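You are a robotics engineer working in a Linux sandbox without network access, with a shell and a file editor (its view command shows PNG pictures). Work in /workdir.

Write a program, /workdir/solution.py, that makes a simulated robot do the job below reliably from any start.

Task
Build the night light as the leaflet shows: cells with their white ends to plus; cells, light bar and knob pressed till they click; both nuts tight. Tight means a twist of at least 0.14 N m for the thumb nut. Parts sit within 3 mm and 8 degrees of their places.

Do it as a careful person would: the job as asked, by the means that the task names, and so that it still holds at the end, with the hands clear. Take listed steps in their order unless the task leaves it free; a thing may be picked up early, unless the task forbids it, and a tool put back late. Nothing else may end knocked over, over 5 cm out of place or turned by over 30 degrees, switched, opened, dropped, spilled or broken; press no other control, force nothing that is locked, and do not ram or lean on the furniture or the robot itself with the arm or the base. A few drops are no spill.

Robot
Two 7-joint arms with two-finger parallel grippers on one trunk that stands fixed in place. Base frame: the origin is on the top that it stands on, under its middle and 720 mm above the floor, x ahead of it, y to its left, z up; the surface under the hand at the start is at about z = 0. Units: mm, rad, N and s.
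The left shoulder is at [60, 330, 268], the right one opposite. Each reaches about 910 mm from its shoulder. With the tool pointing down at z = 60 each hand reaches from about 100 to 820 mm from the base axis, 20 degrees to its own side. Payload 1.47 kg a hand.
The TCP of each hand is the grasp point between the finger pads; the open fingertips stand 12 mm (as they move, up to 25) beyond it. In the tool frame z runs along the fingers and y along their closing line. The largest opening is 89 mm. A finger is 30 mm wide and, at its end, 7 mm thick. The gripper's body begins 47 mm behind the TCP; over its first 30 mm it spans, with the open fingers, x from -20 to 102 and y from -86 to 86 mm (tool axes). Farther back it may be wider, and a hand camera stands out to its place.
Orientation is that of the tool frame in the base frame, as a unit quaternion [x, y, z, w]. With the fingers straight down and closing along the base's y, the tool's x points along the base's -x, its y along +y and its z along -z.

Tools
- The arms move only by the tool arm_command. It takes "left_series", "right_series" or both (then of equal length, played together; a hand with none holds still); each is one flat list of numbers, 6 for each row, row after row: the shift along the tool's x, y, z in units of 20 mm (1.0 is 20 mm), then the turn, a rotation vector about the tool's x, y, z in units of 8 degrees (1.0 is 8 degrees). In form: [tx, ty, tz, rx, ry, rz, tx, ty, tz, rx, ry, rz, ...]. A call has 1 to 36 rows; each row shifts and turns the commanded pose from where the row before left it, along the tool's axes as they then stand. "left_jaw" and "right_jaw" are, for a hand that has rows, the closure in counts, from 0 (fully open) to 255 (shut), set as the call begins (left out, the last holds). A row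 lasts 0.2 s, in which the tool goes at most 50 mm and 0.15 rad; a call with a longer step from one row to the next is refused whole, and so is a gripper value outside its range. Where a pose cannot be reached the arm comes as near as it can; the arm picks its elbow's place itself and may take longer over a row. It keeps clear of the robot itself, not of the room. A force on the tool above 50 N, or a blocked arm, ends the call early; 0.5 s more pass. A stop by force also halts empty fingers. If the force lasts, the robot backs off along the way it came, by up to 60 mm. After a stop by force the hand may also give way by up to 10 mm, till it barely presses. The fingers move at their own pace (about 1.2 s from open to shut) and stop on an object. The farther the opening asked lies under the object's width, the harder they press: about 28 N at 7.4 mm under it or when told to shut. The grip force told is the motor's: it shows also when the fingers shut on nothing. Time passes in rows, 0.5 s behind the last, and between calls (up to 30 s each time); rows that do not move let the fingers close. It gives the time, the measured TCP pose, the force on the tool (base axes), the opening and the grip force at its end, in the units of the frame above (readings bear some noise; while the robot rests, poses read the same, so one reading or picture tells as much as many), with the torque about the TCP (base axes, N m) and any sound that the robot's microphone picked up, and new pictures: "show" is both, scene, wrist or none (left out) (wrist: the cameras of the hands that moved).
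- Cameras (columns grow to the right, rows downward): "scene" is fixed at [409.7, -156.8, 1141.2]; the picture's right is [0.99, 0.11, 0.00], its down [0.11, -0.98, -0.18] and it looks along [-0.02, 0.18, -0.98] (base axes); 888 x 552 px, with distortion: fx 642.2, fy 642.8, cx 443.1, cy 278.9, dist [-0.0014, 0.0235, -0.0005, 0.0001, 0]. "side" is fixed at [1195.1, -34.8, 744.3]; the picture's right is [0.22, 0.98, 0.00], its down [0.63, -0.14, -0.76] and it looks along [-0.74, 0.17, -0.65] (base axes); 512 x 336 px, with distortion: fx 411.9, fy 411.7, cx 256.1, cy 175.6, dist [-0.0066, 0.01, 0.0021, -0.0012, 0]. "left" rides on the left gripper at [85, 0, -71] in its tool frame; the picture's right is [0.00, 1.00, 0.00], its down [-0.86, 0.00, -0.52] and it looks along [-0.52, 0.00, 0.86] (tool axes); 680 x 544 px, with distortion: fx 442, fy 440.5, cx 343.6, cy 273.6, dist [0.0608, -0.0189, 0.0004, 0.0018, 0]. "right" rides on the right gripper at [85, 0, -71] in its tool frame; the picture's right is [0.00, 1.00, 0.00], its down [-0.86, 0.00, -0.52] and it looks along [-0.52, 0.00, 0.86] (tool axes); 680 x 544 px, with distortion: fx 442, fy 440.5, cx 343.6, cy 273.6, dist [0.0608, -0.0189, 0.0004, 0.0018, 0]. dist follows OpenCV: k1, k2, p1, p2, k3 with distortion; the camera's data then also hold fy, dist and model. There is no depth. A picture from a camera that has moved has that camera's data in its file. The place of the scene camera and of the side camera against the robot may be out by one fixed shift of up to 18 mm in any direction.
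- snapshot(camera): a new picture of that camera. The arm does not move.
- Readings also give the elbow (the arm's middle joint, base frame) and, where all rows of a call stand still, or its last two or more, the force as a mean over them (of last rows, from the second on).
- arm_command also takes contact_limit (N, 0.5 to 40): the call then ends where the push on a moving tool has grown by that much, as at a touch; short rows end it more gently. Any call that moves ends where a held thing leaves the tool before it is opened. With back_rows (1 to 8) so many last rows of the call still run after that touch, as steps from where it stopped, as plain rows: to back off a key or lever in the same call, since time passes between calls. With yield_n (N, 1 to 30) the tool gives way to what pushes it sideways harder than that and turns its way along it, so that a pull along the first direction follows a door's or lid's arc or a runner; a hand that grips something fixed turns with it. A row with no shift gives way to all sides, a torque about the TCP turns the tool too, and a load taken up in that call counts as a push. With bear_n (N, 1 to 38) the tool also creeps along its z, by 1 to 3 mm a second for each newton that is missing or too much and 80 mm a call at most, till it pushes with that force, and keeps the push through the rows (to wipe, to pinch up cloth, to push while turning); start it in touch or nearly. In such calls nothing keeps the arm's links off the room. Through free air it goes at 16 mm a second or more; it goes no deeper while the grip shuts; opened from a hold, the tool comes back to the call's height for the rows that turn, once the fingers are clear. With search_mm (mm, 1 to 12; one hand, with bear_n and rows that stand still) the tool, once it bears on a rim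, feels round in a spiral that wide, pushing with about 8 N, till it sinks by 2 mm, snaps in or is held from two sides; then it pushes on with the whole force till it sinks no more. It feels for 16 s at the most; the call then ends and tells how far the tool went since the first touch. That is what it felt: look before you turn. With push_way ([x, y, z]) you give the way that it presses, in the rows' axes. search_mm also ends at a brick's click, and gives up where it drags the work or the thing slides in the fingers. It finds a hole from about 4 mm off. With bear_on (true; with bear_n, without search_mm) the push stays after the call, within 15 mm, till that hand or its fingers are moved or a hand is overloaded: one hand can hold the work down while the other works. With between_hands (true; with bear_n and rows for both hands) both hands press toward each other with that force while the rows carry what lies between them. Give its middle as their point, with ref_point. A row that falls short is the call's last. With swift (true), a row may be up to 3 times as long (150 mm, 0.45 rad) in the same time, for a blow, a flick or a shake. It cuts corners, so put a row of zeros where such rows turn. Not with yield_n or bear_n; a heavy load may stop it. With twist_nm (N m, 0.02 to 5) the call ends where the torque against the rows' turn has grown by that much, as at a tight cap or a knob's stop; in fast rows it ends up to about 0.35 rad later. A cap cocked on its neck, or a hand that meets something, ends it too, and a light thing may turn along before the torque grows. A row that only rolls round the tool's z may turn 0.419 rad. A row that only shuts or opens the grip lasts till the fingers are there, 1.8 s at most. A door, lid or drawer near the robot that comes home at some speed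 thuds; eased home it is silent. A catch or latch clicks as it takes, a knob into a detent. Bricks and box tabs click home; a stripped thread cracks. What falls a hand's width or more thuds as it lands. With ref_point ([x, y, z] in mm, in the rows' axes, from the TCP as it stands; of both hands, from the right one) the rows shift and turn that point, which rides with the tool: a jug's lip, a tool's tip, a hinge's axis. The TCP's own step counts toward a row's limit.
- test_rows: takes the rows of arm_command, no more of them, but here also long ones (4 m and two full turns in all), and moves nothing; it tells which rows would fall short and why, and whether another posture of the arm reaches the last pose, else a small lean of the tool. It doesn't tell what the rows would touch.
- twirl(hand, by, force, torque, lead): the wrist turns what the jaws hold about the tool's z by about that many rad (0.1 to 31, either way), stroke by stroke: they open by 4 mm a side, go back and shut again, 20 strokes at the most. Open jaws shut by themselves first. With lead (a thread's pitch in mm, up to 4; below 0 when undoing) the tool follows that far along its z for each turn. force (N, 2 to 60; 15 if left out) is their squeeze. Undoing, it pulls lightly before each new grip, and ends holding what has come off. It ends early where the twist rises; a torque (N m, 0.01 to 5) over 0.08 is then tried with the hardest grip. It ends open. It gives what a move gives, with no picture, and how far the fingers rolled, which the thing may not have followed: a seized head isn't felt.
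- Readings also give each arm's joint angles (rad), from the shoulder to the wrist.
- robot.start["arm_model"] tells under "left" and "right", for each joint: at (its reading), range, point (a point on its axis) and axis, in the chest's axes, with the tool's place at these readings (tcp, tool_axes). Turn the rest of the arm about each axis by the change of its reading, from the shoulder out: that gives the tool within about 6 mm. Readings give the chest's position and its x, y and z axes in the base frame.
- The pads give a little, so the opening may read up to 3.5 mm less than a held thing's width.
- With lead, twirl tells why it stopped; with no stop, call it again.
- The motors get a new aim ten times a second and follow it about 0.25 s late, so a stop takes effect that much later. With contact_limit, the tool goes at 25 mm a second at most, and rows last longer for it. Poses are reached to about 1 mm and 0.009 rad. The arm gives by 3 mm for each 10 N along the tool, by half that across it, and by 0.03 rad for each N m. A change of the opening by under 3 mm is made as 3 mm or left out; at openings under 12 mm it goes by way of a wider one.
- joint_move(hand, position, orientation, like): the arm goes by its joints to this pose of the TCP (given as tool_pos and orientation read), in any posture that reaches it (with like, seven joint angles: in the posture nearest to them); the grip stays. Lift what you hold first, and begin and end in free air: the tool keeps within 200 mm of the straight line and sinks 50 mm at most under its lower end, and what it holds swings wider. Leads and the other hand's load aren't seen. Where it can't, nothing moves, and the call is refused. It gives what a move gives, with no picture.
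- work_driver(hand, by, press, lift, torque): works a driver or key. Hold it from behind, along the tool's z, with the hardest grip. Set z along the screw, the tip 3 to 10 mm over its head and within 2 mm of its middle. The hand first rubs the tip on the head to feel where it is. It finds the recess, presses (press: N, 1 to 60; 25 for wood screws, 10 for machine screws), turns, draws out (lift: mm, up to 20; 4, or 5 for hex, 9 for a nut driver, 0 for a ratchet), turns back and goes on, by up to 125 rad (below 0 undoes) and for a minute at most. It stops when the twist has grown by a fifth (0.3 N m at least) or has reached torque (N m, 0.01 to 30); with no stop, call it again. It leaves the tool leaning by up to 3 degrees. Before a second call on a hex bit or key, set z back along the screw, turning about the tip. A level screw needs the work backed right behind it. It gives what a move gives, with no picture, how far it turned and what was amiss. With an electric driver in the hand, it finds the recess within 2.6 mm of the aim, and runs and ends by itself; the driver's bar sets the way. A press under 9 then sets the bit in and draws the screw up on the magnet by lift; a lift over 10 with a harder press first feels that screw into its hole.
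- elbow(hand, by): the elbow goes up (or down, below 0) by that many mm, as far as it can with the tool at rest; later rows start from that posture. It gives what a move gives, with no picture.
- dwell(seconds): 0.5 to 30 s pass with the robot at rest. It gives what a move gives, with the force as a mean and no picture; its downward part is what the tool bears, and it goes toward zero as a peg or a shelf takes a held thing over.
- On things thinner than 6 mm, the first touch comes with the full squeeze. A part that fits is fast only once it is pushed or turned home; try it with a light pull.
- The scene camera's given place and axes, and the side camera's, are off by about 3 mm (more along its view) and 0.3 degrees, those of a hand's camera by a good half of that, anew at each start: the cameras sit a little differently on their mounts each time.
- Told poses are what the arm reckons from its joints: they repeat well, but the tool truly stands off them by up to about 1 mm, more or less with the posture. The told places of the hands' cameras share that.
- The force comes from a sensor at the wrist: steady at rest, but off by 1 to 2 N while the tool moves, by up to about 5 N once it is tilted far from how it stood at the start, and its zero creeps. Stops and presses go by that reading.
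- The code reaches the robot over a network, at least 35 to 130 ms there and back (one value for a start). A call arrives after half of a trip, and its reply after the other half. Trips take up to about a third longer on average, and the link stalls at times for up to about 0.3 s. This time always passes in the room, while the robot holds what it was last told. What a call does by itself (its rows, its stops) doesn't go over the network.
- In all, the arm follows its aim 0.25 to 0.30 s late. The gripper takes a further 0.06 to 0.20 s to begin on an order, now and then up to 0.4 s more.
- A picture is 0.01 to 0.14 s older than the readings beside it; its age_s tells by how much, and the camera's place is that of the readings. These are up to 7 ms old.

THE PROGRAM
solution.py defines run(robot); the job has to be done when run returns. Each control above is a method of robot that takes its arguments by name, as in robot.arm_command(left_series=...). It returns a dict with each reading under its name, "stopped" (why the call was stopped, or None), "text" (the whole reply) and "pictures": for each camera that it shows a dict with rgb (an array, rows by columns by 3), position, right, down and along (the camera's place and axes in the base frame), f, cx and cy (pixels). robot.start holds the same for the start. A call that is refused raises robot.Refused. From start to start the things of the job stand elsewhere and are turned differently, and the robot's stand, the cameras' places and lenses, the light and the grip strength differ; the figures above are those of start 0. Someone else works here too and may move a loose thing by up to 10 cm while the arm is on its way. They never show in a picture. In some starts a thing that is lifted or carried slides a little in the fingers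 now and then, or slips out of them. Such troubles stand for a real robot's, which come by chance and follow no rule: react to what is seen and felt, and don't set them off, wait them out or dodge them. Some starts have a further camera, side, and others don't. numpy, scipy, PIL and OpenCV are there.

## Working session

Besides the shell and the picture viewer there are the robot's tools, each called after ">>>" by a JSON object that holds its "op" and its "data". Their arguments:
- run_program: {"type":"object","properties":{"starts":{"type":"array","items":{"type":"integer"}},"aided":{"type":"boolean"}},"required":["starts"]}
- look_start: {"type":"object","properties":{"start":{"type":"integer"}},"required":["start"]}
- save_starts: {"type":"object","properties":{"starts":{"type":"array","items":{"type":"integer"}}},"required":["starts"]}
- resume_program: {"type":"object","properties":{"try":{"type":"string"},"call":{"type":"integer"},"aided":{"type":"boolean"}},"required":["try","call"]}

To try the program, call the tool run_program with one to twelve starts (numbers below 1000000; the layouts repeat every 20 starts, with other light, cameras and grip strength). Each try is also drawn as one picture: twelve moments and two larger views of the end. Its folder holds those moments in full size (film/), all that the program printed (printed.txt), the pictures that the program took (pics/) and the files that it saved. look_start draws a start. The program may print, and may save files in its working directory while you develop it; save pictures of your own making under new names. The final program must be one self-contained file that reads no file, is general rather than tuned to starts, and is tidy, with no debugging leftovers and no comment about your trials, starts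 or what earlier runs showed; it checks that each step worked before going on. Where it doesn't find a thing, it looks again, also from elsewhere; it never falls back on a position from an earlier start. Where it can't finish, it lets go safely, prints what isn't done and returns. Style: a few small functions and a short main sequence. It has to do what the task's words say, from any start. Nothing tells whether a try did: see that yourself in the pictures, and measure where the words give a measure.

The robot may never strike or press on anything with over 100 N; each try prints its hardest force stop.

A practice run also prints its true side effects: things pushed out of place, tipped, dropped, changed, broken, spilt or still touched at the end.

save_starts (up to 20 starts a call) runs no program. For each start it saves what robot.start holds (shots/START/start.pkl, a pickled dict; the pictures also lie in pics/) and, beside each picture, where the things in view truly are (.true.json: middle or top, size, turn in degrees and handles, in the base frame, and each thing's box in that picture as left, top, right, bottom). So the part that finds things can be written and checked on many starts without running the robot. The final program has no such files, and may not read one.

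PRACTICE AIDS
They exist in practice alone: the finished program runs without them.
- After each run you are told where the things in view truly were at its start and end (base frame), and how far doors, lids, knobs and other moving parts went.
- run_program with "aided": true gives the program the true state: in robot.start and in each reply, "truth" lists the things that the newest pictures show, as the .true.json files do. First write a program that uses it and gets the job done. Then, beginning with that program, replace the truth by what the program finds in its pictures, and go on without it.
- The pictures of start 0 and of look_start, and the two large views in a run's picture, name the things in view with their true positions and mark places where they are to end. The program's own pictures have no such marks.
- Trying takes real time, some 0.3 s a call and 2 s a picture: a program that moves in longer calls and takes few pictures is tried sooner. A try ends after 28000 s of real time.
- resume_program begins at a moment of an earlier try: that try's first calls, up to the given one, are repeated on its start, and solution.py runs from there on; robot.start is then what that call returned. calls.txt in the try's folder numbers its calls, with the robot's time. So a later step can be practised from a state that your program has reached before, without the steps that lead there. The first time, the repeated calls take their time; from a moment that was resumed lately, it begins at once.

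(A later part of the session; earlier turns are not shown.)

```bash
cd /workdir; cat > truth.py <<'E'
import json,glob,pickle
def truth(s):
    out={}
    for f in glob.glob(f'shots/{s}/pics/*.true.json'):
        for t in json.load(open(f))['things']:
            out[(t['name'],tuple(t['centre']))]=t
    return sorted(out.values(),key=lambda t:t['name'])
if __name__=='__main__':
  for s in range(20):
    d=pickle.load(open(f'shots/{s}/start.pkl','rb'))
    print('==',s,list(d['pictures']),d['left_tool_pos'],d['right_tool_pos'],d['chest position'],d['pictures']['scene']['position'])
    for t in truth(s):
        print('   ',t['name'],t['centre'],t['size'],t['yaw'],t['tilt'],t['foot_top_z'],{k:v for k,v in t.items() if k not in('name','centre','size','yaw','tilt','foot_top_z','box')} or '')
E
python3 truth.py
```

```text
== 0 ['scene', 'right', 'left', 'side'] [390.4, 556.1, 315.5] [380.1, -264.1, 325.7] [0.0, -0.2, 268.1] [ 409.7 -156.8 1141.2]
    battery cell [170.0, -201.0, 7.0] [49.0, 14.0, 14.0] -79.0 0 [0.0, 14.0] 
    battery cell [520.0, -135.0, 7.0] [49.0, 14.0, 14.0] -138.0 18 [-2.0, 16.0] 
    dimmer knob [154.0, -62.0, 18.0] [22.0, 21.0, 16.0] 86.0 0 [10.0, 26.0] 
    forest panel [627.0, 89.0, 38.0] [100.0, 4.0, 56.0] 46.0 1 [10.0, 66.0] 
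    light bar [291.0, -244.0, 18.0] [140.0, 36.0, 14.0] -121.0 10 [-2.0, 37.0] 
    mountain panel [579.0, 161.0, 52.0] [100.0, 4.0, 83.0] 45.0 0 [10.0, 94.0] 
    night light base [438.0, -14.0, 39.0] [190.0, 94.0, 58.0] 45.0 0 [10.0, 68.0] 
    night light kit board [417.0, 7.0, 14.0] [600.0, 320.0, 27.0] 45.0 0 [0.0, 27.0] 
    slotted cover [314.0, 89.0, 29.0] [190.0, 58.0, 38.0] 39.0 0 [10.0, 48.0] 
    sun panel [641.0, 285.0, 8.0] [100.0, 4.0, 116.0] 71.0 90 [0.0, 16.0] 
    thumb nut [209.0, -131.0, 29.0] [22.0, 21.0, 14.0] 45.0 0 [22.0, 36.0] 
    thumb nut [255.0, -85.0, 29.0] [22.0, 21.0, 14.0] 45.0 0 [22.0, 36.0] 
== 1 ['scene', 'right', 'left', 'side'] [418.9, 196.9, 258.5] [376.2, -109.5, 340.2] [-0.1, 0.0, 268.0] [1047.2  610.3  394. ]
    battery cell [477.0, -242.0, 7.0] [49.0, 14.0, 14.0] 126.0 18 [-2.0, 16.0] 
    battery cell [529.0, -143.0, 17.0] [49.0, 14.0, 14.0] 178.0 0 [10.0, 24.0] 
    dimmer knob [331.0, -103.0, 18.0] [22.0, 21.0, 16.0] 8.0 0 [10.0, 26.0] 
    forest panel [580.0, 305.0, 38.0] [100.0, 4.0, 56.0] 90.0 0 [10.0, 66.0] 
    light bar [551.0, -51.0, 21.0] [140.0, 36.0, 14.0] 162.0 1 [13.0, 29.0] 
    mountain panel [495.0, 305.0, 52.0] [100.0, 4.0, 83.0] 90.0 0 [10.0, 94.0] 
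    night light base [520.0, 100.0, 39.0] [190.0, 94.0, 58.0] 90.0 0 [10.0, 68.0] 
    night light kit board [490.0, 100.0, 14.0] [600.0, 320.0, 27.0] 90.0 0 [0.0, 27.0] 
    night light leaflet [172.0, -12.0, 133.0] [420.0, 193.0, 265.0] 94.0 0 [0.0, 265.0] 
    slotted cover [413.0, 87.0, 29.0] [190.0, 58.0, 38.0] -100.0 0 [10.0, 48.0] 
    sun panel [408.0, 305.0, 68.0] [100.0, 4.0, 116.0] 90.0 1 [10.0, 127.0] 
    thumb nut [440.0, -145.0, 29.0] [22.0, 21.0, 14.0] 90.0 0 [22.0, 36.0] 
    thumb nut [440.0, -80.0, 29.0] [22.0, 21.0, 14.0] 90.0 0 [22.0, 36.0] 
== 2 ['scene', 'right', 'left', 'side'] [443.1, 135.0, 273.4] [550.1, -331.0, 273.8] [0.0, 0.2, 267.9] [1180.9  296.3  367.8]
    battery cell [194.0, -252.0, 7.0] [49.0, 14.0, 14.0] -152.0 0 [0.0, 14.0] 
    battery cell [83.0, -167.0, 7.0] [49.0, 14.0, 14.0] 137.0 107 [-2.0, 16.0] 
    dimmer knob [425.0, -226.0, 12.0] [22.0, 21.0, 16.0] -166.0 33 [-2.0, 27.0] 
    forest panel [626.0, 88.0, 38.0] [100.0, 4.0, 56.0] 45.0 0 [10.0, 66.0] 
    light bar [329.0, -254.0, 20.0] [140.0, 36.0, 14.0] -11.0 13 [-3.0, 42.0] 
    mountain panel [566.0, 148.0, 52.0] [100.0, 4.0, 83.0] 45.0 0 [10.0, 94.0] 
    night light base [438.0, -14.0, 39.0] [190.0, 94.0, 58.0] 45.0 0 [10.0, 68.0] 
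    night light kit board [417.0, 7.0, 14.0] [600.0, 320.0, 27.0] 45.0 0 [0.0, 27.0] 
    night light leaflet [257.0, 278.0, 133.0] [420.0, 193.0, 265.0] 44.0 0 [0.0, 265.0] 
    slotted cover [359.0, 115.0, 29.0] [190.0, 58.0, 38.0] -123.0 0 [10.0, 48.0] 
    sun panel [505.0, 210.0, 68.0] [100.0, 4.0, 116.0] 45.0 1 [10.0, 127.0] 
    thumb nut [209.0, -131.0, 29.0] [22.0, 21.0, 14.0] 45.0 0 [22.0, 36.0] 
    thumb nut [255.0, -85.0, 29.0] [22.0, 21.0, 14.0] 45.0 0 [22.0, 36.0] 
== 3 ['scene', 'right', 'left', 'side'] [441.7, 137.6, 273.7] [549.8, -330.8, 273.9] [-0.2, 0.0, 267.9] [1229.6   39.1  423.9]
    battery cell [177.0, -214.0, 7.0] [49.0, 14.0, 14.0] 84.0 18 [-2.0, 16.0] 
    battery cell [161.0, -85.0, 17.0] [49.0, 14.0, 14.0] -24.0 116 [8.0, 26.0] 
    dimmer knob [496.0, -132.0, 18.0] [22.0, 21.0, 16.0] -64.0 0 [10.0, 26.0] 
    forest panel [626.0, 88.0, 38.0] [100.0, 4.0, 56.0] 45.0 0 [10.0, 66.0] 
    light bar [311.0, -249.0, 20.0] [140.0, 36.0, 14.0] -137.0 11 [-1.0, 40.0] 
    mountain panel [566.0, 148.0, 52.0] [100.0, 4.0, 83.0] 45.0 0 [10.0, 94.0] 
    night light base [438.0, -14.0, 39.0] [190.0, 94.0, 58.0] 45.0 0 [10.0, 68.0] 
    night light kit board [417.0, 7.0, 14.0] [600.0, 320.0, 27.0] 45.0 0 [0.0, 27.0] 
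    night light leaflet [255.0, 277.0, 133.0] [420.0, 193.0, 265.0] 42.0 0 [0.0, 265.0] 
    slotted cover [343.0, 81.0, 29.0] [190.0, 58.0, 38.0] 45.0 0 [10.0, 48.0] 
    sun panel [505.0, 210.0, 68.0] [100.0, 4.0, 116.0] 45.0 1 [10.0, 127.0] 
    thumb nut [209.0, -131.0, 29.0] [22.0, 21.0, 14.0] 45.0 0 [22.0, 36.0] 
    thumb nut [255.0, -85.0, 29.0] [22.0, 21.0, 14.0] 45.0 0 [22.0, 36.0] 
== 4 ['scene', 'right', 'left', 'side'] [436.3, 154.7, 251.1] [549.5, -329.9, 251.1] [0.0, 0.0, 268.0] [1231.   -71.9  497.5]
    battery cell [167.0, -295.0, 7.0] [49.0, 14.0, 14.0] 137.0 164 [-1.0, 16.0] 
    battery cell [167.0, -179.0, 14.0] [49.0, 14.0, 14.0] -131.0 39 [-3.0, 31.0] 
    dimmer knob [246.0, 17.0, 18.0] [22.0, 21.0, 16.0] 43.0 0 [10.0, 26.0] 
    forest panel [626.0, 88.0, 38.0] [100.0, 4.0, 56.0] 45.0 0 [10.0, 66.0] 
    light bar [373.0, -149.0, 18.0] [140.0, 36.0, 14.0] -57.0 24 [4.0, 32.0] 
    mountain panel [566.0, 148.0, 52.0] [100.0, 4.0, 83.0] 45.0 0 [10.0, 94.0] 
    night light base [438.0, -14.0, 39.0] [190.0, 94.0, 58.0] 45.0 0 [10.0, 68.0] 
    night light kit board [417.0, 7.0, 14.0] [600.0, 320.0, 27.0] 45.0 0 [0.0, 27.0] 
    night light leaflet [271.0, 297.0, 133.0] [420.0, 193.0, 265.0] 46.0 0 [0.0, 265.0] 
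    slotted cover [347.0, 105.0, 29.0] [190.0, 58.0, 38.0] -138.0 0 [10.0, 48.0] 
    sun panel [505.0, 210.0, 68.0] [100.0, 4.0, 116.0] 45.0 1 [10.0, 127.0] 
    thumb nut [209.0, -131.0, 29.0] [22.0, 21.0, 14.0] 45.0 0 [22.0, 36.0] 
    thumb nut [255.0, -85.0, 29.0] [22.0, 21.0, 14.0] 45.0 0 [22.0, 36.0] 
== 5 ['scene', 'right', 'left', 'side'] [446.7, 120.7, 288.7] [328.6, -214.1, 356.8] [0.0, 0.0, 268.0] [795.4 683.5 386.5]
    battery cell [527.0, -338.0, 7.0] [49.0, 14.0, 14.0] -25.0 0 [0.0, 14.0] 
    battery cell [380.0, -164.0, 17.0] [49.0, 14.0, 14.0] -35.0 0 [10.0, 24.0] 
    dimmer knob [663.0, -213.0, 11.0] [22.0, 21.0, 16.0] -98.0 90 [-3.0, 24.0] 
    forest panel [580.0, 205.0, 38.0] [100.0, 4.0, 56.0] 90.0 0 [10.0, 66.0] 
    light bar [535.0, -162.0, 19.0] [140.0, 36.0, 14.0] -169.0 26 [4.0, 34.0] 
    mountain panel [495.0, 205.0, 52.0] [100.0, 4.0, 83.0] 90.0 0 [10.0, 94.0] 
    night light base [520.0, 0.0, 39.0] [190.0, 94.0, 58.0] 90.0 0 [10.0, 68.0] 
    night light kit board [490.0, 0.0, 14.0] [600.0, 320.0, 27.0] 90.0 0 [0.0, 27.0] 
    night light leaflet [181.0, -31.0, 133.0] [420.0, 193.0, 265.0] 94.0 0 [0.0, 265.0] 
    slotted cover [367.0, 35.0, 29.0] [190.0, 58.0, 38.0] 106.0 0 [10.0, 48.0] 
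    sun panel [410.0, 205.0, 68.0] [100.0, 4.0, 116.0] 90.0 0 [10.0, 127.0] 
    thumb nut [440.0, -245.0, 29.0] [22.0, 21.0, 14.0] 90.0 0 [22.0, 36.0] 
    thumb nut [440.0, -180.0, 29.0] [22.0, 21.0, 14.0] 90.0 0 [22.0, 36.0] 
== 6 ['scene', 'right', 'left', 'side'] [442.4, 272.8, 340.4] [373.6, -117.9, 298.9] [0.0, 0.1, 268.0] [ 948.7 -594.2  383.4]
    battery cell [529.0, -153.0, 17.0] [49.0, 14.0, 14.0] 86.0 108 [8.0, 26.0] 
    battery cell [612.0, -181.0, 17.0] [49.0, 14.0, 14.0] 10.0 144 [7.0, 27.0] 
    dimmer knob [440.0, -211.0, 8.0] [22.0, 21.0, 16.0] -132.0 0 [0.0, 16.0] 
    forest panel [580.0, 305.0, 38.0] [100.0, 4.0, 56.0] 90.0 0 [10.0, 66.0] 
    light bar [590.0, -105.0, 20.0] [140.0, 36.0, 14.0] 90.0 0 [13.0, 27.0] 
    mountain panel [495.0, 305.0, 52.0] [100.0, 4.0, 83.0] 90.0 0 [10.0, 94.0] 
    night light base [520.0, 100.0, 39.0] [190.0, 94.0, 58.0] 90.0 0 [10.0, 68.0] 
    night light kit board [490.0, 100.0, 14.0] [600.0, 320.0, 27.0] 90.0 0 [0.0, 27.0] 
    night light leaflet [196.0, 67.0, 133.0] [420.0, 193.0, 265.0] 88.0 0 [0.0, 265.0] 
    slotted cover [385.0, 100.0, 29.0] [190.0, 58.0, 38.0] 90.0 0 [10.0, 48.0] 
    sun panel [408.0, 305.0, 68.0] [100.0, 4.0, 116.0] 90.0 1 [10.0, 127.0] 
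    thumb nut [440.0, -145.0, 29.0] [22.0, 21.0, 14.0] 90.0 0 [22.0, 36.0] 
    thumb nut [440.0, -80.0, 29.0] [22.0, 21.0, 14.0] 90.0 0 [22.0, 36.0] 
== 7 ['scene', 'right', 'left', 'side'] [383.8, 76.8, 346.3] [398.8, -235.6, 340.0] [0.1, -0.1, 268.2] [760.  695.7 366.4]
    battery cell [468.0, -343.0, 7.0] [49.0, 14.0, 14.0] -154.0 0 [0.0, 14.0] 
    battery cell [365.0, -216.0, 17.0] [49.0, 14.0, 14.0] -77.0 126 [7.0, 27.0] 
    dimmer knob [553.0, -208.0, 18.0] [22.0, 21.0, 16.0] -80.0 0 [10.0, 26.0] 
    forest panel [580.0, 205.0, 38.0] [100.0, 4.0, 56.0] 90.0 0 [10.0, 66.0] 
    light bar [613.0, -155.0, 18.0] [140.0, 36.0, 14.0] -86.0 28 [4.0, 33.0] 
    mountain panel [495.0, 205.0, 52.0] [100.0, 4.0, 83.0] 90.0 0 [10.0, 94.0] 
    night light base [520.0, 0.0, 39.0] [190.0, 94.0, 58.0] 90.0 0 [10.0, 68.0] 
    night light kit board [490.0, 0.0, 14.0] [600.0, 320.0, 27.0] 90.0 0 [0.0, 27.0] 
    night light leaflet [176.0, -37.0, 133.0] [420.0, 193.0, 265.0] 89.0 0 [0.0, 265.0] 
    slotted cover [374.0, -31.0, 29.0] [190.0, 58.0, 38.0] 68.0 0 [10.0, 48.0] 
    sun panel [408.0, 205.0, 68.0] [100.0, 4.0, 116.0] 90.0 1 [10.0, 127.0] 
    thumb nut [440.0, -245.0, 29.0] [22.0, 21.0, 14.0] 90.0 0 [22.0, 36.0] 
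    thumb nut [440.0, -180.0, 29.0] [22.0, 21.0, 14.0] 90.0 0 [22.0, 36.0] 
== 8 ['scene', 'right', 'left', 'side'] [410.4, 213.9, 298.8] [380.3, -93.4, 289.5] [-0.0, -0.1, 268.0] [ 701.6 -683.7  492.2]
    battery cell [527.0, -157.0, 17.0] [49.0, 14.0, 14.0] 111.0 72 [8.0, 26.0] 
    battery cell [352.0, -101.0, 17.0] [49.0, 14.0, 14.0] 140.0 95 [10.0, 25.0] 
    dimmer knob [316.0, 193.0, 11.0] [22.0, 21.0, 16.0] -91.0 90 [-4.0, 25.0] 
    forest panel [580.0, 305.0, 38.0] [100.0, 4.0, 56.0] 90.0 0 [10.0, 66.0] 
    light bar [644.0, 115.0, 17.0] [140.0, 36.0, 14.0] 93.0 0 [10.0, 24.0] 
    mountain panel [495.0, 305.0, 52.0] [100.0, 4.0, 83.0] 90.0 0 [10.0, 94.0] 
    night light base [520.0, 100.0, 39.0] [190.0, 94.0, 58.0] 90.0 0 [10.0, 68.0] 
    night light kit board [490.0, 100.0, 14.0] [600.0, 320.0, 27.0] 90.0 0 [0.0, 27.0] 
    night light leaflet [171.0, 5.0, 133.0] [420.0, 193.0, 265.0] 92.0 0 [0.0, 265.0] 
    slotted cover [385.0, 100.0, 29.0] [190.0, 58.0, 38.0] 90.0 0 [10.0, 48.0] 
    sun panel [408.0, 305.0, 68.0] [100.0, 4.0, 116.0] 90.0 1 [10.0, 127.0] 
    thumb nut [440.0, -145.0, 29.0] [22.0, 21.0, 14.0] 90.0 0 [22.0, 36.0] 
    thumb nut [440.0, -80.0, 29.0] [22.0, 21.0, 14.0] 90.0 0 [22.0, 36.0] 
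== 9 ['scene', 'right', 'left', 'side'] [375.7, 109.6, 345.5] [388.8, -250.7, 282.8] [-0.0, -0.0, 267.9] [ 900.2 -770.3  372.7]
    battery cell [479.0, -324.0, 7.0] [49.0, 14.0, 14.0] -148.0 0 [0.0, 14.0] 
    battery cell [381.0, -307.0, 15.0] [49.0, 14.0, 14.0] 98.0 65 [-2.0, 32.0] 
    dimmer knob [567.0, -272.0, 18.0] [22.0, 21.0, 16.0] 157.0 0 [10.0, 26.0] 
    forest panel [580.0, 205.0, 38.0] [100.0, 4.0, 56.0] 90.0 0 [10.0, 66.0] 
    light bar [627.0, -160.0, 17.0] [140.0, 36.0, 14.0] -78.0 22 [4.0, 30.0] 
    mountain panel [495.0, 205.0, 52.0] [100.0, 4.0, 83.0] 90.0 0 [10.0, 94.0] 
    night light base [520.0, 0.0, 39.0] [190.0, 94.0, 58.0] 90.0 0 [10.0, 68.0] 
    night light kit board [490.0, 0.0, 14.0] [600.0, 320.0, 27.0] 90.0 0 [0.0, 27.0] 
    night light leaflet [204.0, 33.0, 133.0] [420.0, 193.0, 265.0] 87.0 0 [0.0, 265.0] 
    slotted cover [385.0, 0.0, 29.0] [190.0, 58.0, 38.0] 90.0 0 [10.0, 48.0] 
    sun panel [408.0, 205.0, 68.0] [100.0, 4.0, 116.0] 90.0 1 [10.0, 127.0] 
    thumb nut [440.0, -245.0, 29.0] [22.0, 21.0, 14.0] 90.0 0 [22.0, 36.0] 
    thumb nut [440.0, -180.0, 29.0] [22.0, 21.0, 14.0] 90.0 0 [22.0, 36.0] 
== 10 ['scene', 'right', 'left', 'side'] [443.1, 132.9, 280.5] [549.9, -330.6, 280.8] [0.1, -0.0, 267.8] [1253.7   42.6  412.1]
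    battery cell [256.0, -174.0, 17.0] [49.0, 14.0, 14.0] 23.0 18 [8.0, 26.0] 
    battery cell [323.0, 188.0, 7.0] [49.0, 14.0, 14.0] 70.0 68 [-2.0, 16.0] 
    dimmer knob [375.0, 34.0, 18.0] [22.0, 21.0, 16.0] -96.0 0 [10.0, 26.0] 
    forest panel [661.0, 124.0, 38.0] [100.0, 4.0, 56.0] 45.0 0 [10.0, 66.0] 
    light bar [442.0, -169.0, 17.0] [140.0, 36.0, 14.0] 145.0 9 [-1.0, 34.0] 
    mountain panel [601.0, 184.0, 52.0] [100.0, 4.0, 83.0] 45.0 0 [10.0, 94.0] 
    night light base [474.0, 21.0, 39.0] [190.0, 94.0, 58.0] 45.0 0 [10.0, 68.0] 
    night light kit board [453.0, 42.0, 14.0] [600.0, 320.0, 27.0] 45.0 0 [0.0, 27.0] 
    night light leaflet [213.0, 234.0, 133.0] [420.0, 193.0, 265.0] 47.0 0 [0.0, 265.0] 
    slotted cover [540.0, -64.0, 29.0] [190.0, 58.0, 38.0] -126.0 0 [10.0, 48.0] 
    sun panel [540.0, 245.0, 68.0] [100.0, 4.0, 116.0] 45.0 1 [10.0, 127.0] 
    thumb nut [244.0, -95.0, 29.0] [22.0, 21.0, 14.0] 45.0 0 [22.0, 36.0] 
    thumb nut [290.0, -49.0, 29.0] [22.0, 21.0, 14.0] 45.0 0 [22.0, 36.0] 
== 11 ['scene', 'right', 'left', 'side'] [431.8, 165.9, 274.8] [424.2, -185.1, 305.3] [0.0, -0.0, 267.9] [ 934.7 -615.   502. ]
    battery cell [488.0, -215.0, 7.0] [49.0, 14.0, 14.0] 176.0 0 [0.0, 14.0] 
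    battery cell [573.0, -111.0, 17.0] [49.0, 14.0, 14.0] -116.0 151 [8.0, 26.0] 
    dimmer knob [378.0, -215.0, 8.0] [22.0, 21.0, 16.0] -162.0 0 [0.0, 16.0] 
    forest panel [580.0, 305.0, 38.0] [100.0, 4.0, 56.0] 90.0 0 [10.0, 66.0] 
    light bar [638.0, -187.0, 12.0] [140.0, 36.0, 14.0] -178.0 4 [0.0, 25.0] 
    mountain panel [495.0, 305.0, 52.0] [100.0, 4.0, 83.0] 90.0 0 [10.0, 94.0] 
    night light base [520.0, 100.0, 39.0] [190.0, 94.0, 58.0] 90.0 0 [10.0, 68.0] 
    night light kit board [490.0, 100.0, 14.0] [600.0, 320.0, 27.0] 90.0 0 [0.0, 27.0] 
    night light leaflet [195.0, 58.0, 133.0] [420.0, 193.0, 265.0] 91.0 0 [0.0, 265.0] 
    slotted cover [385.0, 100.0, 29.0] [190.0, 58.0, 38.0] 90.0 0 [10.0, 48.0] 
    sun panel [408.0, 305.0, 68.0] [100.0, 4.0, 116.0] 90.0 1 [10.0, 127.0] 
    thumb nut [440.0, -145.0, 29.0] [22.0, 21.0, 14.0] 90.0 0 [22.0, 36.0] 
    thumb nut [440.0, -80.0, 29.0] [22.0, 21.0, 14.0] 90.0 0 [22.0, 36.0] 
== 12 ['scene', 'right', 'left', 'side'] [447.0, 292.5, 264.0] [433.4, -163.1, 277.7] [0.1, -0.1, 268.0] [1080.7 -548.1  393.7]
    battery cell [473.0, -215.0, 7.0] [49.0, 14.0, 14.0] -174.0 0 [0.0, 14.0] 
    battery cell [691.0, -139.0, 7.0] [49.0, 14.0, 14.0] -91.0 82 [-1.0, 15.0] 
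    dimmer knob [349.0, -108.0, 18.0] [22.0, 21.0, 16.0] 125.0 0 [10.0, 26.0] 
    forest panel [580.0, 305.0, 38.0] [100.0, 4.0, 56.0] 90.0 0 [10.0, 66.0] 
    light bar [653.0, 120.0, 12.0] [140.0, 36.0, 14.0] 54.0 4 [0.0, 25.0] 
    mountain panel [495.0, 305.0, 52.0] [100.0, 4.0, 83.0] 90.0 0 [10.0, 94.0] 
    night light base [520.0, 100.0, 39.0] [190.0, 94.0, 58.0] 90.0 0 [10.0, 68.0] 
    night light kit board [490.0, 100.0, 14.0] [600.0, 320.0, 27.0] 90.0 0 [0.0, 27.0] 
    night light leaflet [204.0, 47.0, 133.0] [420.0, 193.0, 265.0] 89.0 0 [0.0, 265.0] 
    slotted cover [385.0, 100.0, 29.0] [190.0, 58.0, 38.0] 90.0 0 [10.0, 48.0] 
    sun panel [408.0, 305.0, 68.0] [100.0, 4.0, 116.0] 90.0 1 [10.0, 127.0] 
    thumb nut [440.0, -145.0, 29.0] [22.0, 21.0, 14.0] 90.0 0 [22.0, 36.0] 
    thumb nut [440.0, -80.0, 29.0] [22.0, 21.0, 14.0] 90.0 0 [22.0, 36.0] 
== 13 ['scene', 'right', 'left', 'side'] [430.3, 170.3, 282.0] [550.0, -330.7, 281.5] [0.1, 0.1, 268.0] [1146.7  322.8  411.6]
    battery cell [161.0, -218.0, 7.0] [49.0, 14.0, 14.0] 79.0 0 [0.0, 14.0] 
    battery cell [317.0, -152.0, 17.0] [49.0, 14.0, 14.0] 2.0 97 [9.0, 25.0] 
    dimmer knob [313.0, -288.0, 18.0] [22.0, 21.0, 16.0] -42.0 0 [10.0, 26.0] 
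    forest panel [626.0, 88.0, 38.0] [100.0, 4.0, 56.0] 45.0 0 [10.0, 66.0] 
    light bar [506.0, -129.0, 12.0] [140.0, 36.0, 14.0] 85.0 4 [0.0, 25.0] 
    mountain panel [566.0, 148.0, 52.0] [100.0, 4.0, 83.0] 45.0 0 [10.0, 94.0] 
    night light base [438.0, -14.0, 39.0] [190.0, 94.0, 58.0] 45.0 0 [10.0, 68.0] 
    night light kit board [417.0, 7.0, 14.0] [600.0, 320.0, 27.0] 45.0 0 [0.0, 27.0] 
    night light leaflet [218.0, 236.0, 133.0] [420.0, 193.0, 265.0] 51.0 0 [0.0, 265.0] 
    slotted cover [343.0, 81.0, 29.0] [190.0, 58.0, 38.0] 45.0 0 [10.0, 48.0] 
    sun panel [505.0, 210.0, 68.0] [100.0, 4.0, 116.0] 45.0 1 [10.0, 127.0] 
    thumb nut [209.0, -131.0, 29.0] [22.0, 21.0, 14.0] 45.0 0 [22.0, 36.0] 
    thumb nut [255.0, -85.0, 29.0] [22.0, 21.0, 14.0] 45.0 0 [22.0, 36.0] 
== 14 ['scene', 'right', 'left', 'side'] [366.0, 139.8, 332.2] [549.7, -331.2, 215.8] [-0.1, 0.0, 268.2] [1325.2   -8.3  321.6]
    battery cell [183.0, -212.0, 12.0] [49.0, 14.0, 14.0] 25.0 24 [-2.0, 26.0] 
    battery cell [148.0, -199.0, 7.0] [49.0, 14.0, 14.0] -4.0 54 [-3.0, 17.0] 
    dimmer knob [101.0, -63.0, 11.0] [22.0, 21.0, 16.0] -136.0 90 [0.0, 21.0] 
    forest panel [626.0, 88.0, 38.0] [100.0, 4.0, 56.0] 45.0 0 [10.0, 66.0] 
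    light bar [396.0, -183.0, 17.0] [140.0, 36.0, 14.0] -63.0 24 [4.0, 31.0] 
    mountain panel [566.0, 148.0, 52.0] [100.0, 4.0, 83.0] 45.0 0 [10.0, 94.0] 
    night light base [438.0, -14.0, 39.0] [190.0, 94.0, 58.0] 45.0 0 [10.0, 68.0] 
    night light kit board [417.0, 7.0, 14.0] [600.0, 320.0, 27.0] 45.0 0 [0.0, 27.0] 
    night light leaflet [294.0, 316.0, 133.0] [420.0, 193.0, 265.0] 51.0 0 [0.0, 265.0] 
    slotted cover [331.0, 57.0, 29.0] [190.0, 58.0, 38.0] 63.0 0 [10.0, 48.0] 
    sun panel [505.0, 210.0, 68.0] [100.0, 4.0, 116.0] 45.0 1 [10.0, 127.0] 
    thumb nut [209.0, -131.0, 29.0] [22.0, 21.0, 14.0] 45.0 0 [22.0, 36.0] 
    thumb nut [255.0, -85.0, 29.0] [22.0, 21.0, 14.0] 45.0 0 [22.0, 36.0] 
== 15 ['scene', 'right', 'left', 'side'] [455.8, 79.4, 260.7] [549.6, -329.8, 261.3] [0.1, 0.1, 268.0] [ 231.7 -862.7  314.2]
    battery cell [200.0, -216.0, 14.0] [49.0, 14.0, 14.0] -149.0 97 [-1.0, 28.0] 
    battery cell [441.0, -225.0, 12.0] [49.0, 14.0, 14.0] -25.0 63 [-2.0, 27.0] 
    dimmer knob [209.0, 38.0, 13.0] [22.0, 21.0, 16.0] -39.0 39 [-1.0, 27.0] 
    forest panel [626.0, 88.0, 38.0] [100.0, 4.0, 56.0] 45.0 0 [10.0, 66.0] 
    light bar [282.0, -294.0, 7.0] [140.0, 36.0, 14.0] -44.0 22 [-6.0, 20.0] 
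    mountain panel [566.0, 148.0, 52.0] [100.0, 4.0, 83.0] 45.0 0 [10.0, 94.0] 
    night light base [438.0, -14.0, 39.0] [190.0, 94.0, 58.0] 45.0 0 [10.0, 68.0] 
    night light kit board [417.0, 7.0, 14.0] [600.0, 320.0, 27.0] 45.0 0 [0.0, 27.0] 
    night light leaflet [218.0, 235.0, 133.0] [420.0, 193.0, 265.0] 46.0 0 [0.0, 265.0] 
    slotted cover [356.0, 98.0, 29.0] [190.0, 58.0, 38.0] 75.0 0 [10.0, 48.0] 
    sun panel [505.0, 210.0, 68.0] [100.0, 4.0, 116.0] 45.0 1 [10.0, 127.0] 
    thumb nut [209.0, -131.0, 29.0] [22.0, 21.0, 14.0] 45.0 0 [22.0, 36.0] 
    thumb nut [255.0, -85.0, 29.0] [22.0, 21.0, 14.0] 45.0 0 [22.0, 36.0] 
== 16 ['scene', 'right', 'left', 'side'] [367.0, 587.2, 310.8] [549.8, -330.5, 310.8] [-0.2, 0.1, 267.9] [  271.3 -1231.5   371.7]
    battery cell [193.0, -170.0, 7.0] [49.0, 14.0, 14.0] -106.0 0 [0.0, 14.0] 
    battery cell [610.0, 95.0, 17.0] [49.0, 14.0, 14.0] -48.0 157 [8.0, 26.0] 
    dimmer knob [276.0, -122.0, 18.0] [22.0, 21.0, 16.0] 124.0 0 [10.0, 26.0] 
    forest panel [661.0, 124.0, 38.0] [100.0, 4.0, 56.0] 45.0 0 [10.0, 66.0] 
    light bar [342.0, -199.0, 20.0] [140.0, 36.0, 14.0] -112.0 0 [13.0, 27.0] 
    mountain panel [601.0, 184.0, 52.0] [100.0, 4.0, 83.0] 45.0 0 [10.0, 94.0] 
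    night light leaflet [279.0, 298.0, 133.0] [420.0, 193.0, 265.0] 46.0 0 [0.0, 265.0] 
    slotted cover [325.0, 99.0, 29.0] [190.0, 58.0, 38.0] -126.0 0 [10.0, 48.0] 
    sun panel [540.0, 245.0, 68.0] [100.0, 4.0, 116.0] 45.0 1 [10.0, 127.0] 
    thumb nut [244.0, -95.0, 29.0] [22.0, 21.0, 14.0] 45.0 0 [22.0, 36.0] 
    thumb nut [290.0, -49.0, 29.0] [22.0, 21.0, 14.0] 45.0 0 [22.0, 36.0] 
== 17 ['scene', 'right', 'left', 'side'] [382.2, 87.9, 341.3] [549.7, -330.6, 215.2] [0.1, 0.1, 268.0] [1233.7  119.4  510.5]
    battery cell [215.0, -311.0, 7.0] [49.0, 14.0, 14.0] -3.0 41 [-3.0, 17.0] 
    battery cell [462.0, -157.0, 17.0] [49.0, 14.0, 14.0] 135.0 144 [7.0, 27.0] 
    dimmer knob [277.0, -152.0, 18.0] [22.0, 21.0, 16.0] 64.0 0 [10.0, 26.0] 
    forest panel [626.0, 88.0, 38.0] [100.0, 4.0, 56.0] 45.0 0 [10.0, 66.0] 
    light bar [417.0, -225.0, 12.0] [140.0, 36.0, 14.0] 80.0 4 [0.0, 25.0] 
    mountain panel [566.0, 148.0, 52.0] [100.0, 4.0, 83.0] 45.0 0 [10.0, 94.0] 
    night light base [438.0, -14.0, 39.0] [190.0, 94.0, 58.0] 45.0 0 [10.0, 68.0] 
    night light kit board [417.0, 7.0, 14.0] [600.0, 320.0, 27.0] 45.0 0 [0.0, 27.0] 
    night light leaflet [272.0, 295.0, 133.0] [420.0, 193.0, 265.0] 42.0 0 [0.0, 265.0] 
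    slotted cover [337.0, 61.0, 29.0] [190.0, 58.0, 38.0] -148.0 0 [10.0, 48.0] 
    sun panel [505.0, 210.0, 68.0] [100.0, 4.0, 116.0] 45.0 1 [10.0, 127.0] 
    thumb nut [209.0, -131.0, 29.0] [22.0, 21.0, 14.0] 45.0 0 [22.0, 36.0] 
    thumb nut [255.0, -85.0, 29.0] [22.0, 21.0, 14.0] 45.0 0 [22.0, 36.0] 
== 18 ['scene', 'right', 'left', 'side'] [448.0, 232.6, 275.8] [550.1, -330.8, 276.3] [0.2, 0.1, 267.9] [1137.2  608.1  348.4]
    battery cell [508.0, -222.0, 12.0] [49.0, 14.0, 14.0] -92.0 13 [0.0, 24.0] 
    battery cell [568.0, -135.0, 17.0] [49.0, 14.0, 14.0] -137.0 155 [8.0, 26.0] 
    dimmer knob [663.0, -4.0, 8.0] [22.0, 21.0, 16.0] 106.0 0 [0.0, 16.0] 
    forest panel [580.0, 305.0, 38.0] [100.0, 4.0, 56.0] 90.0 0 [10.0, 66.0] 
    light bar [669.0, 111.0, 12.0] [140.0, 36.0, 14.0] 113.0 4 [0.0, 25.0] 
    mountain panel [495.0, 305.0, 52.0] [100.0, 4.0, 83.0] 90.0 0 [10.0, 94.0] 
    night light base [520.0, 100.0, 39.0] [190.0, 94.0, 58.0] 90.0 0 [10.0, 68.0] 
    night light kit board [490.0, 100.0, 14.0] [600.0, 320.0, 27.0] 90.0 0 [0.0, 27.0] 
    night light leaflet [166.0, 7.0, 133.0] [420.0, 193.0, 265.0] 92.0 0 [0.0, 265.0] 
    slotted cover [385.0, 100.0, 29.0] [190.0, 58.0, 38.0] 90.0 0 [10.0, 48.0] 
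    sun panel [409.0, 305.0, 68.0] [100.0, 4.0, 116.0] 90.0 1 [10.0, 127.0] 
    thumb nut [440.0, -145.0, 29.0] [22.0, 21.0, 14.0] 90.0 0 [22.0, 36.0] 
    thumb nut [440.0, -80.0, 29.0] [22.0, 21.0, 14.0] 90.0 0 [22.0, 36.0] 
== 19 ['scene', 'right', 'left', 'side'] [365.1, 142.2, 313.8] [420.4, -195.5, 266.3] [0.0, -0.1, 268.0] [1063.5 -514.9  491.5]
    battery cell [536.0, -238.0, 7.0] [49.0, 14.0, 14.0] -1.0 0 [0.0, 14.0] 
    battery cell [356.0, -122.0, 17.0] [49.0, 14.0, 14.0] 80.0 167 [9.0, 25.0] 
    dimmer knob [640.0, -56.0, 18.0] [22.0, 21.0, 16.0] -38.0 0 [10.0, 26.0] 
    forest panel [580.0, 305.0, 38.0] [100.0, 4.0, 56.0] 90.0 0 [10.0, 66.0] 
    light bar [584.0, -152.0, 20.0] [140.0, 36.0, 14.0] -25.0 3 [10.0, 30.0] 
    mountain panel [495.0, 305.0, 52.0] [100.0, 4.0, 83.0] 90.0 0 [10.0, 94.0] 
    night light base [520.0, 100.0, 39.0] [190.0, 94.0, 58.0] 90.0 0 [10.0, 68.0] 
    night light kit board [490.0, 100.0, 14.0] [600.0, 320.0, 27.0] 90.0 0 [0.0, 27.0] 
    night light leaflet [190.0, 43.0, 133.0] [420.0, 193.0, 265.0] 86.0 0 [0.0, 265.0] 
    slotted cover [382.0, 75.0, 29.0] [190.0, 58.0, 38.0] 67.0 0 [10.0, 48.0] 
    sun panel [408.0, 305.0, 68.0] [100.0, 4.0, 116.0] 90.0 1 [10.0, 127.0] 
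    thumb nut [440.0, -145.0, 29.0] [22.0, 21.0, 14.0] 90.0 0 [22.0, 36.0] 
    thumb nut [440.0, -80.0, 29.0] [22.0, 21.0, 14.0] 90.0 0 [22.0, 36.0] 
```

```bash
cd /workdir; mkdir -p v; python3 -c "
import cv2,numpy as np
for k in range(5):
    ims=[cv2.imread(f'shots/{s}/pics/000_scene.png') for s in range(4*k,4*k+4)]
    print([i.shape for i in ims])
    ims=[cv2.resize(i,(888,552)) for i in ims]
    cv2.imwrite(f'v/m{k}.png',np.vstack([np.hstack(ims[:2]),np.hstack(ims[2:])]))
im=cv2.imread('shots/0/pics/000_scene.png')
c=im[70:275,545:830][::-1,::-1]
cv2.imwrite('v/leaf.png',cv2.resize(c,None,fx=5,fy=5,interpolation=cv2.INTER_CUBIC))
"
```

```text
[(552, 888, 3), (552, 888, 3), (552, 888, 3), (552, 888, 3)]
[(552, 888, 3), (552, 888, 3), (552, 888, 3), (552, 888, 3)]
[(552, 888, 3), (552, 888, 3), (552, 888, 3), (552, 888, 3)]
[(552, 888, 3), (552, 888, 3), (552, 888, 3), (552, 888, 3)]
[(552, 888, 3), (552, 888, 3), (552, 888, 3), (552, 888, 3)]
```

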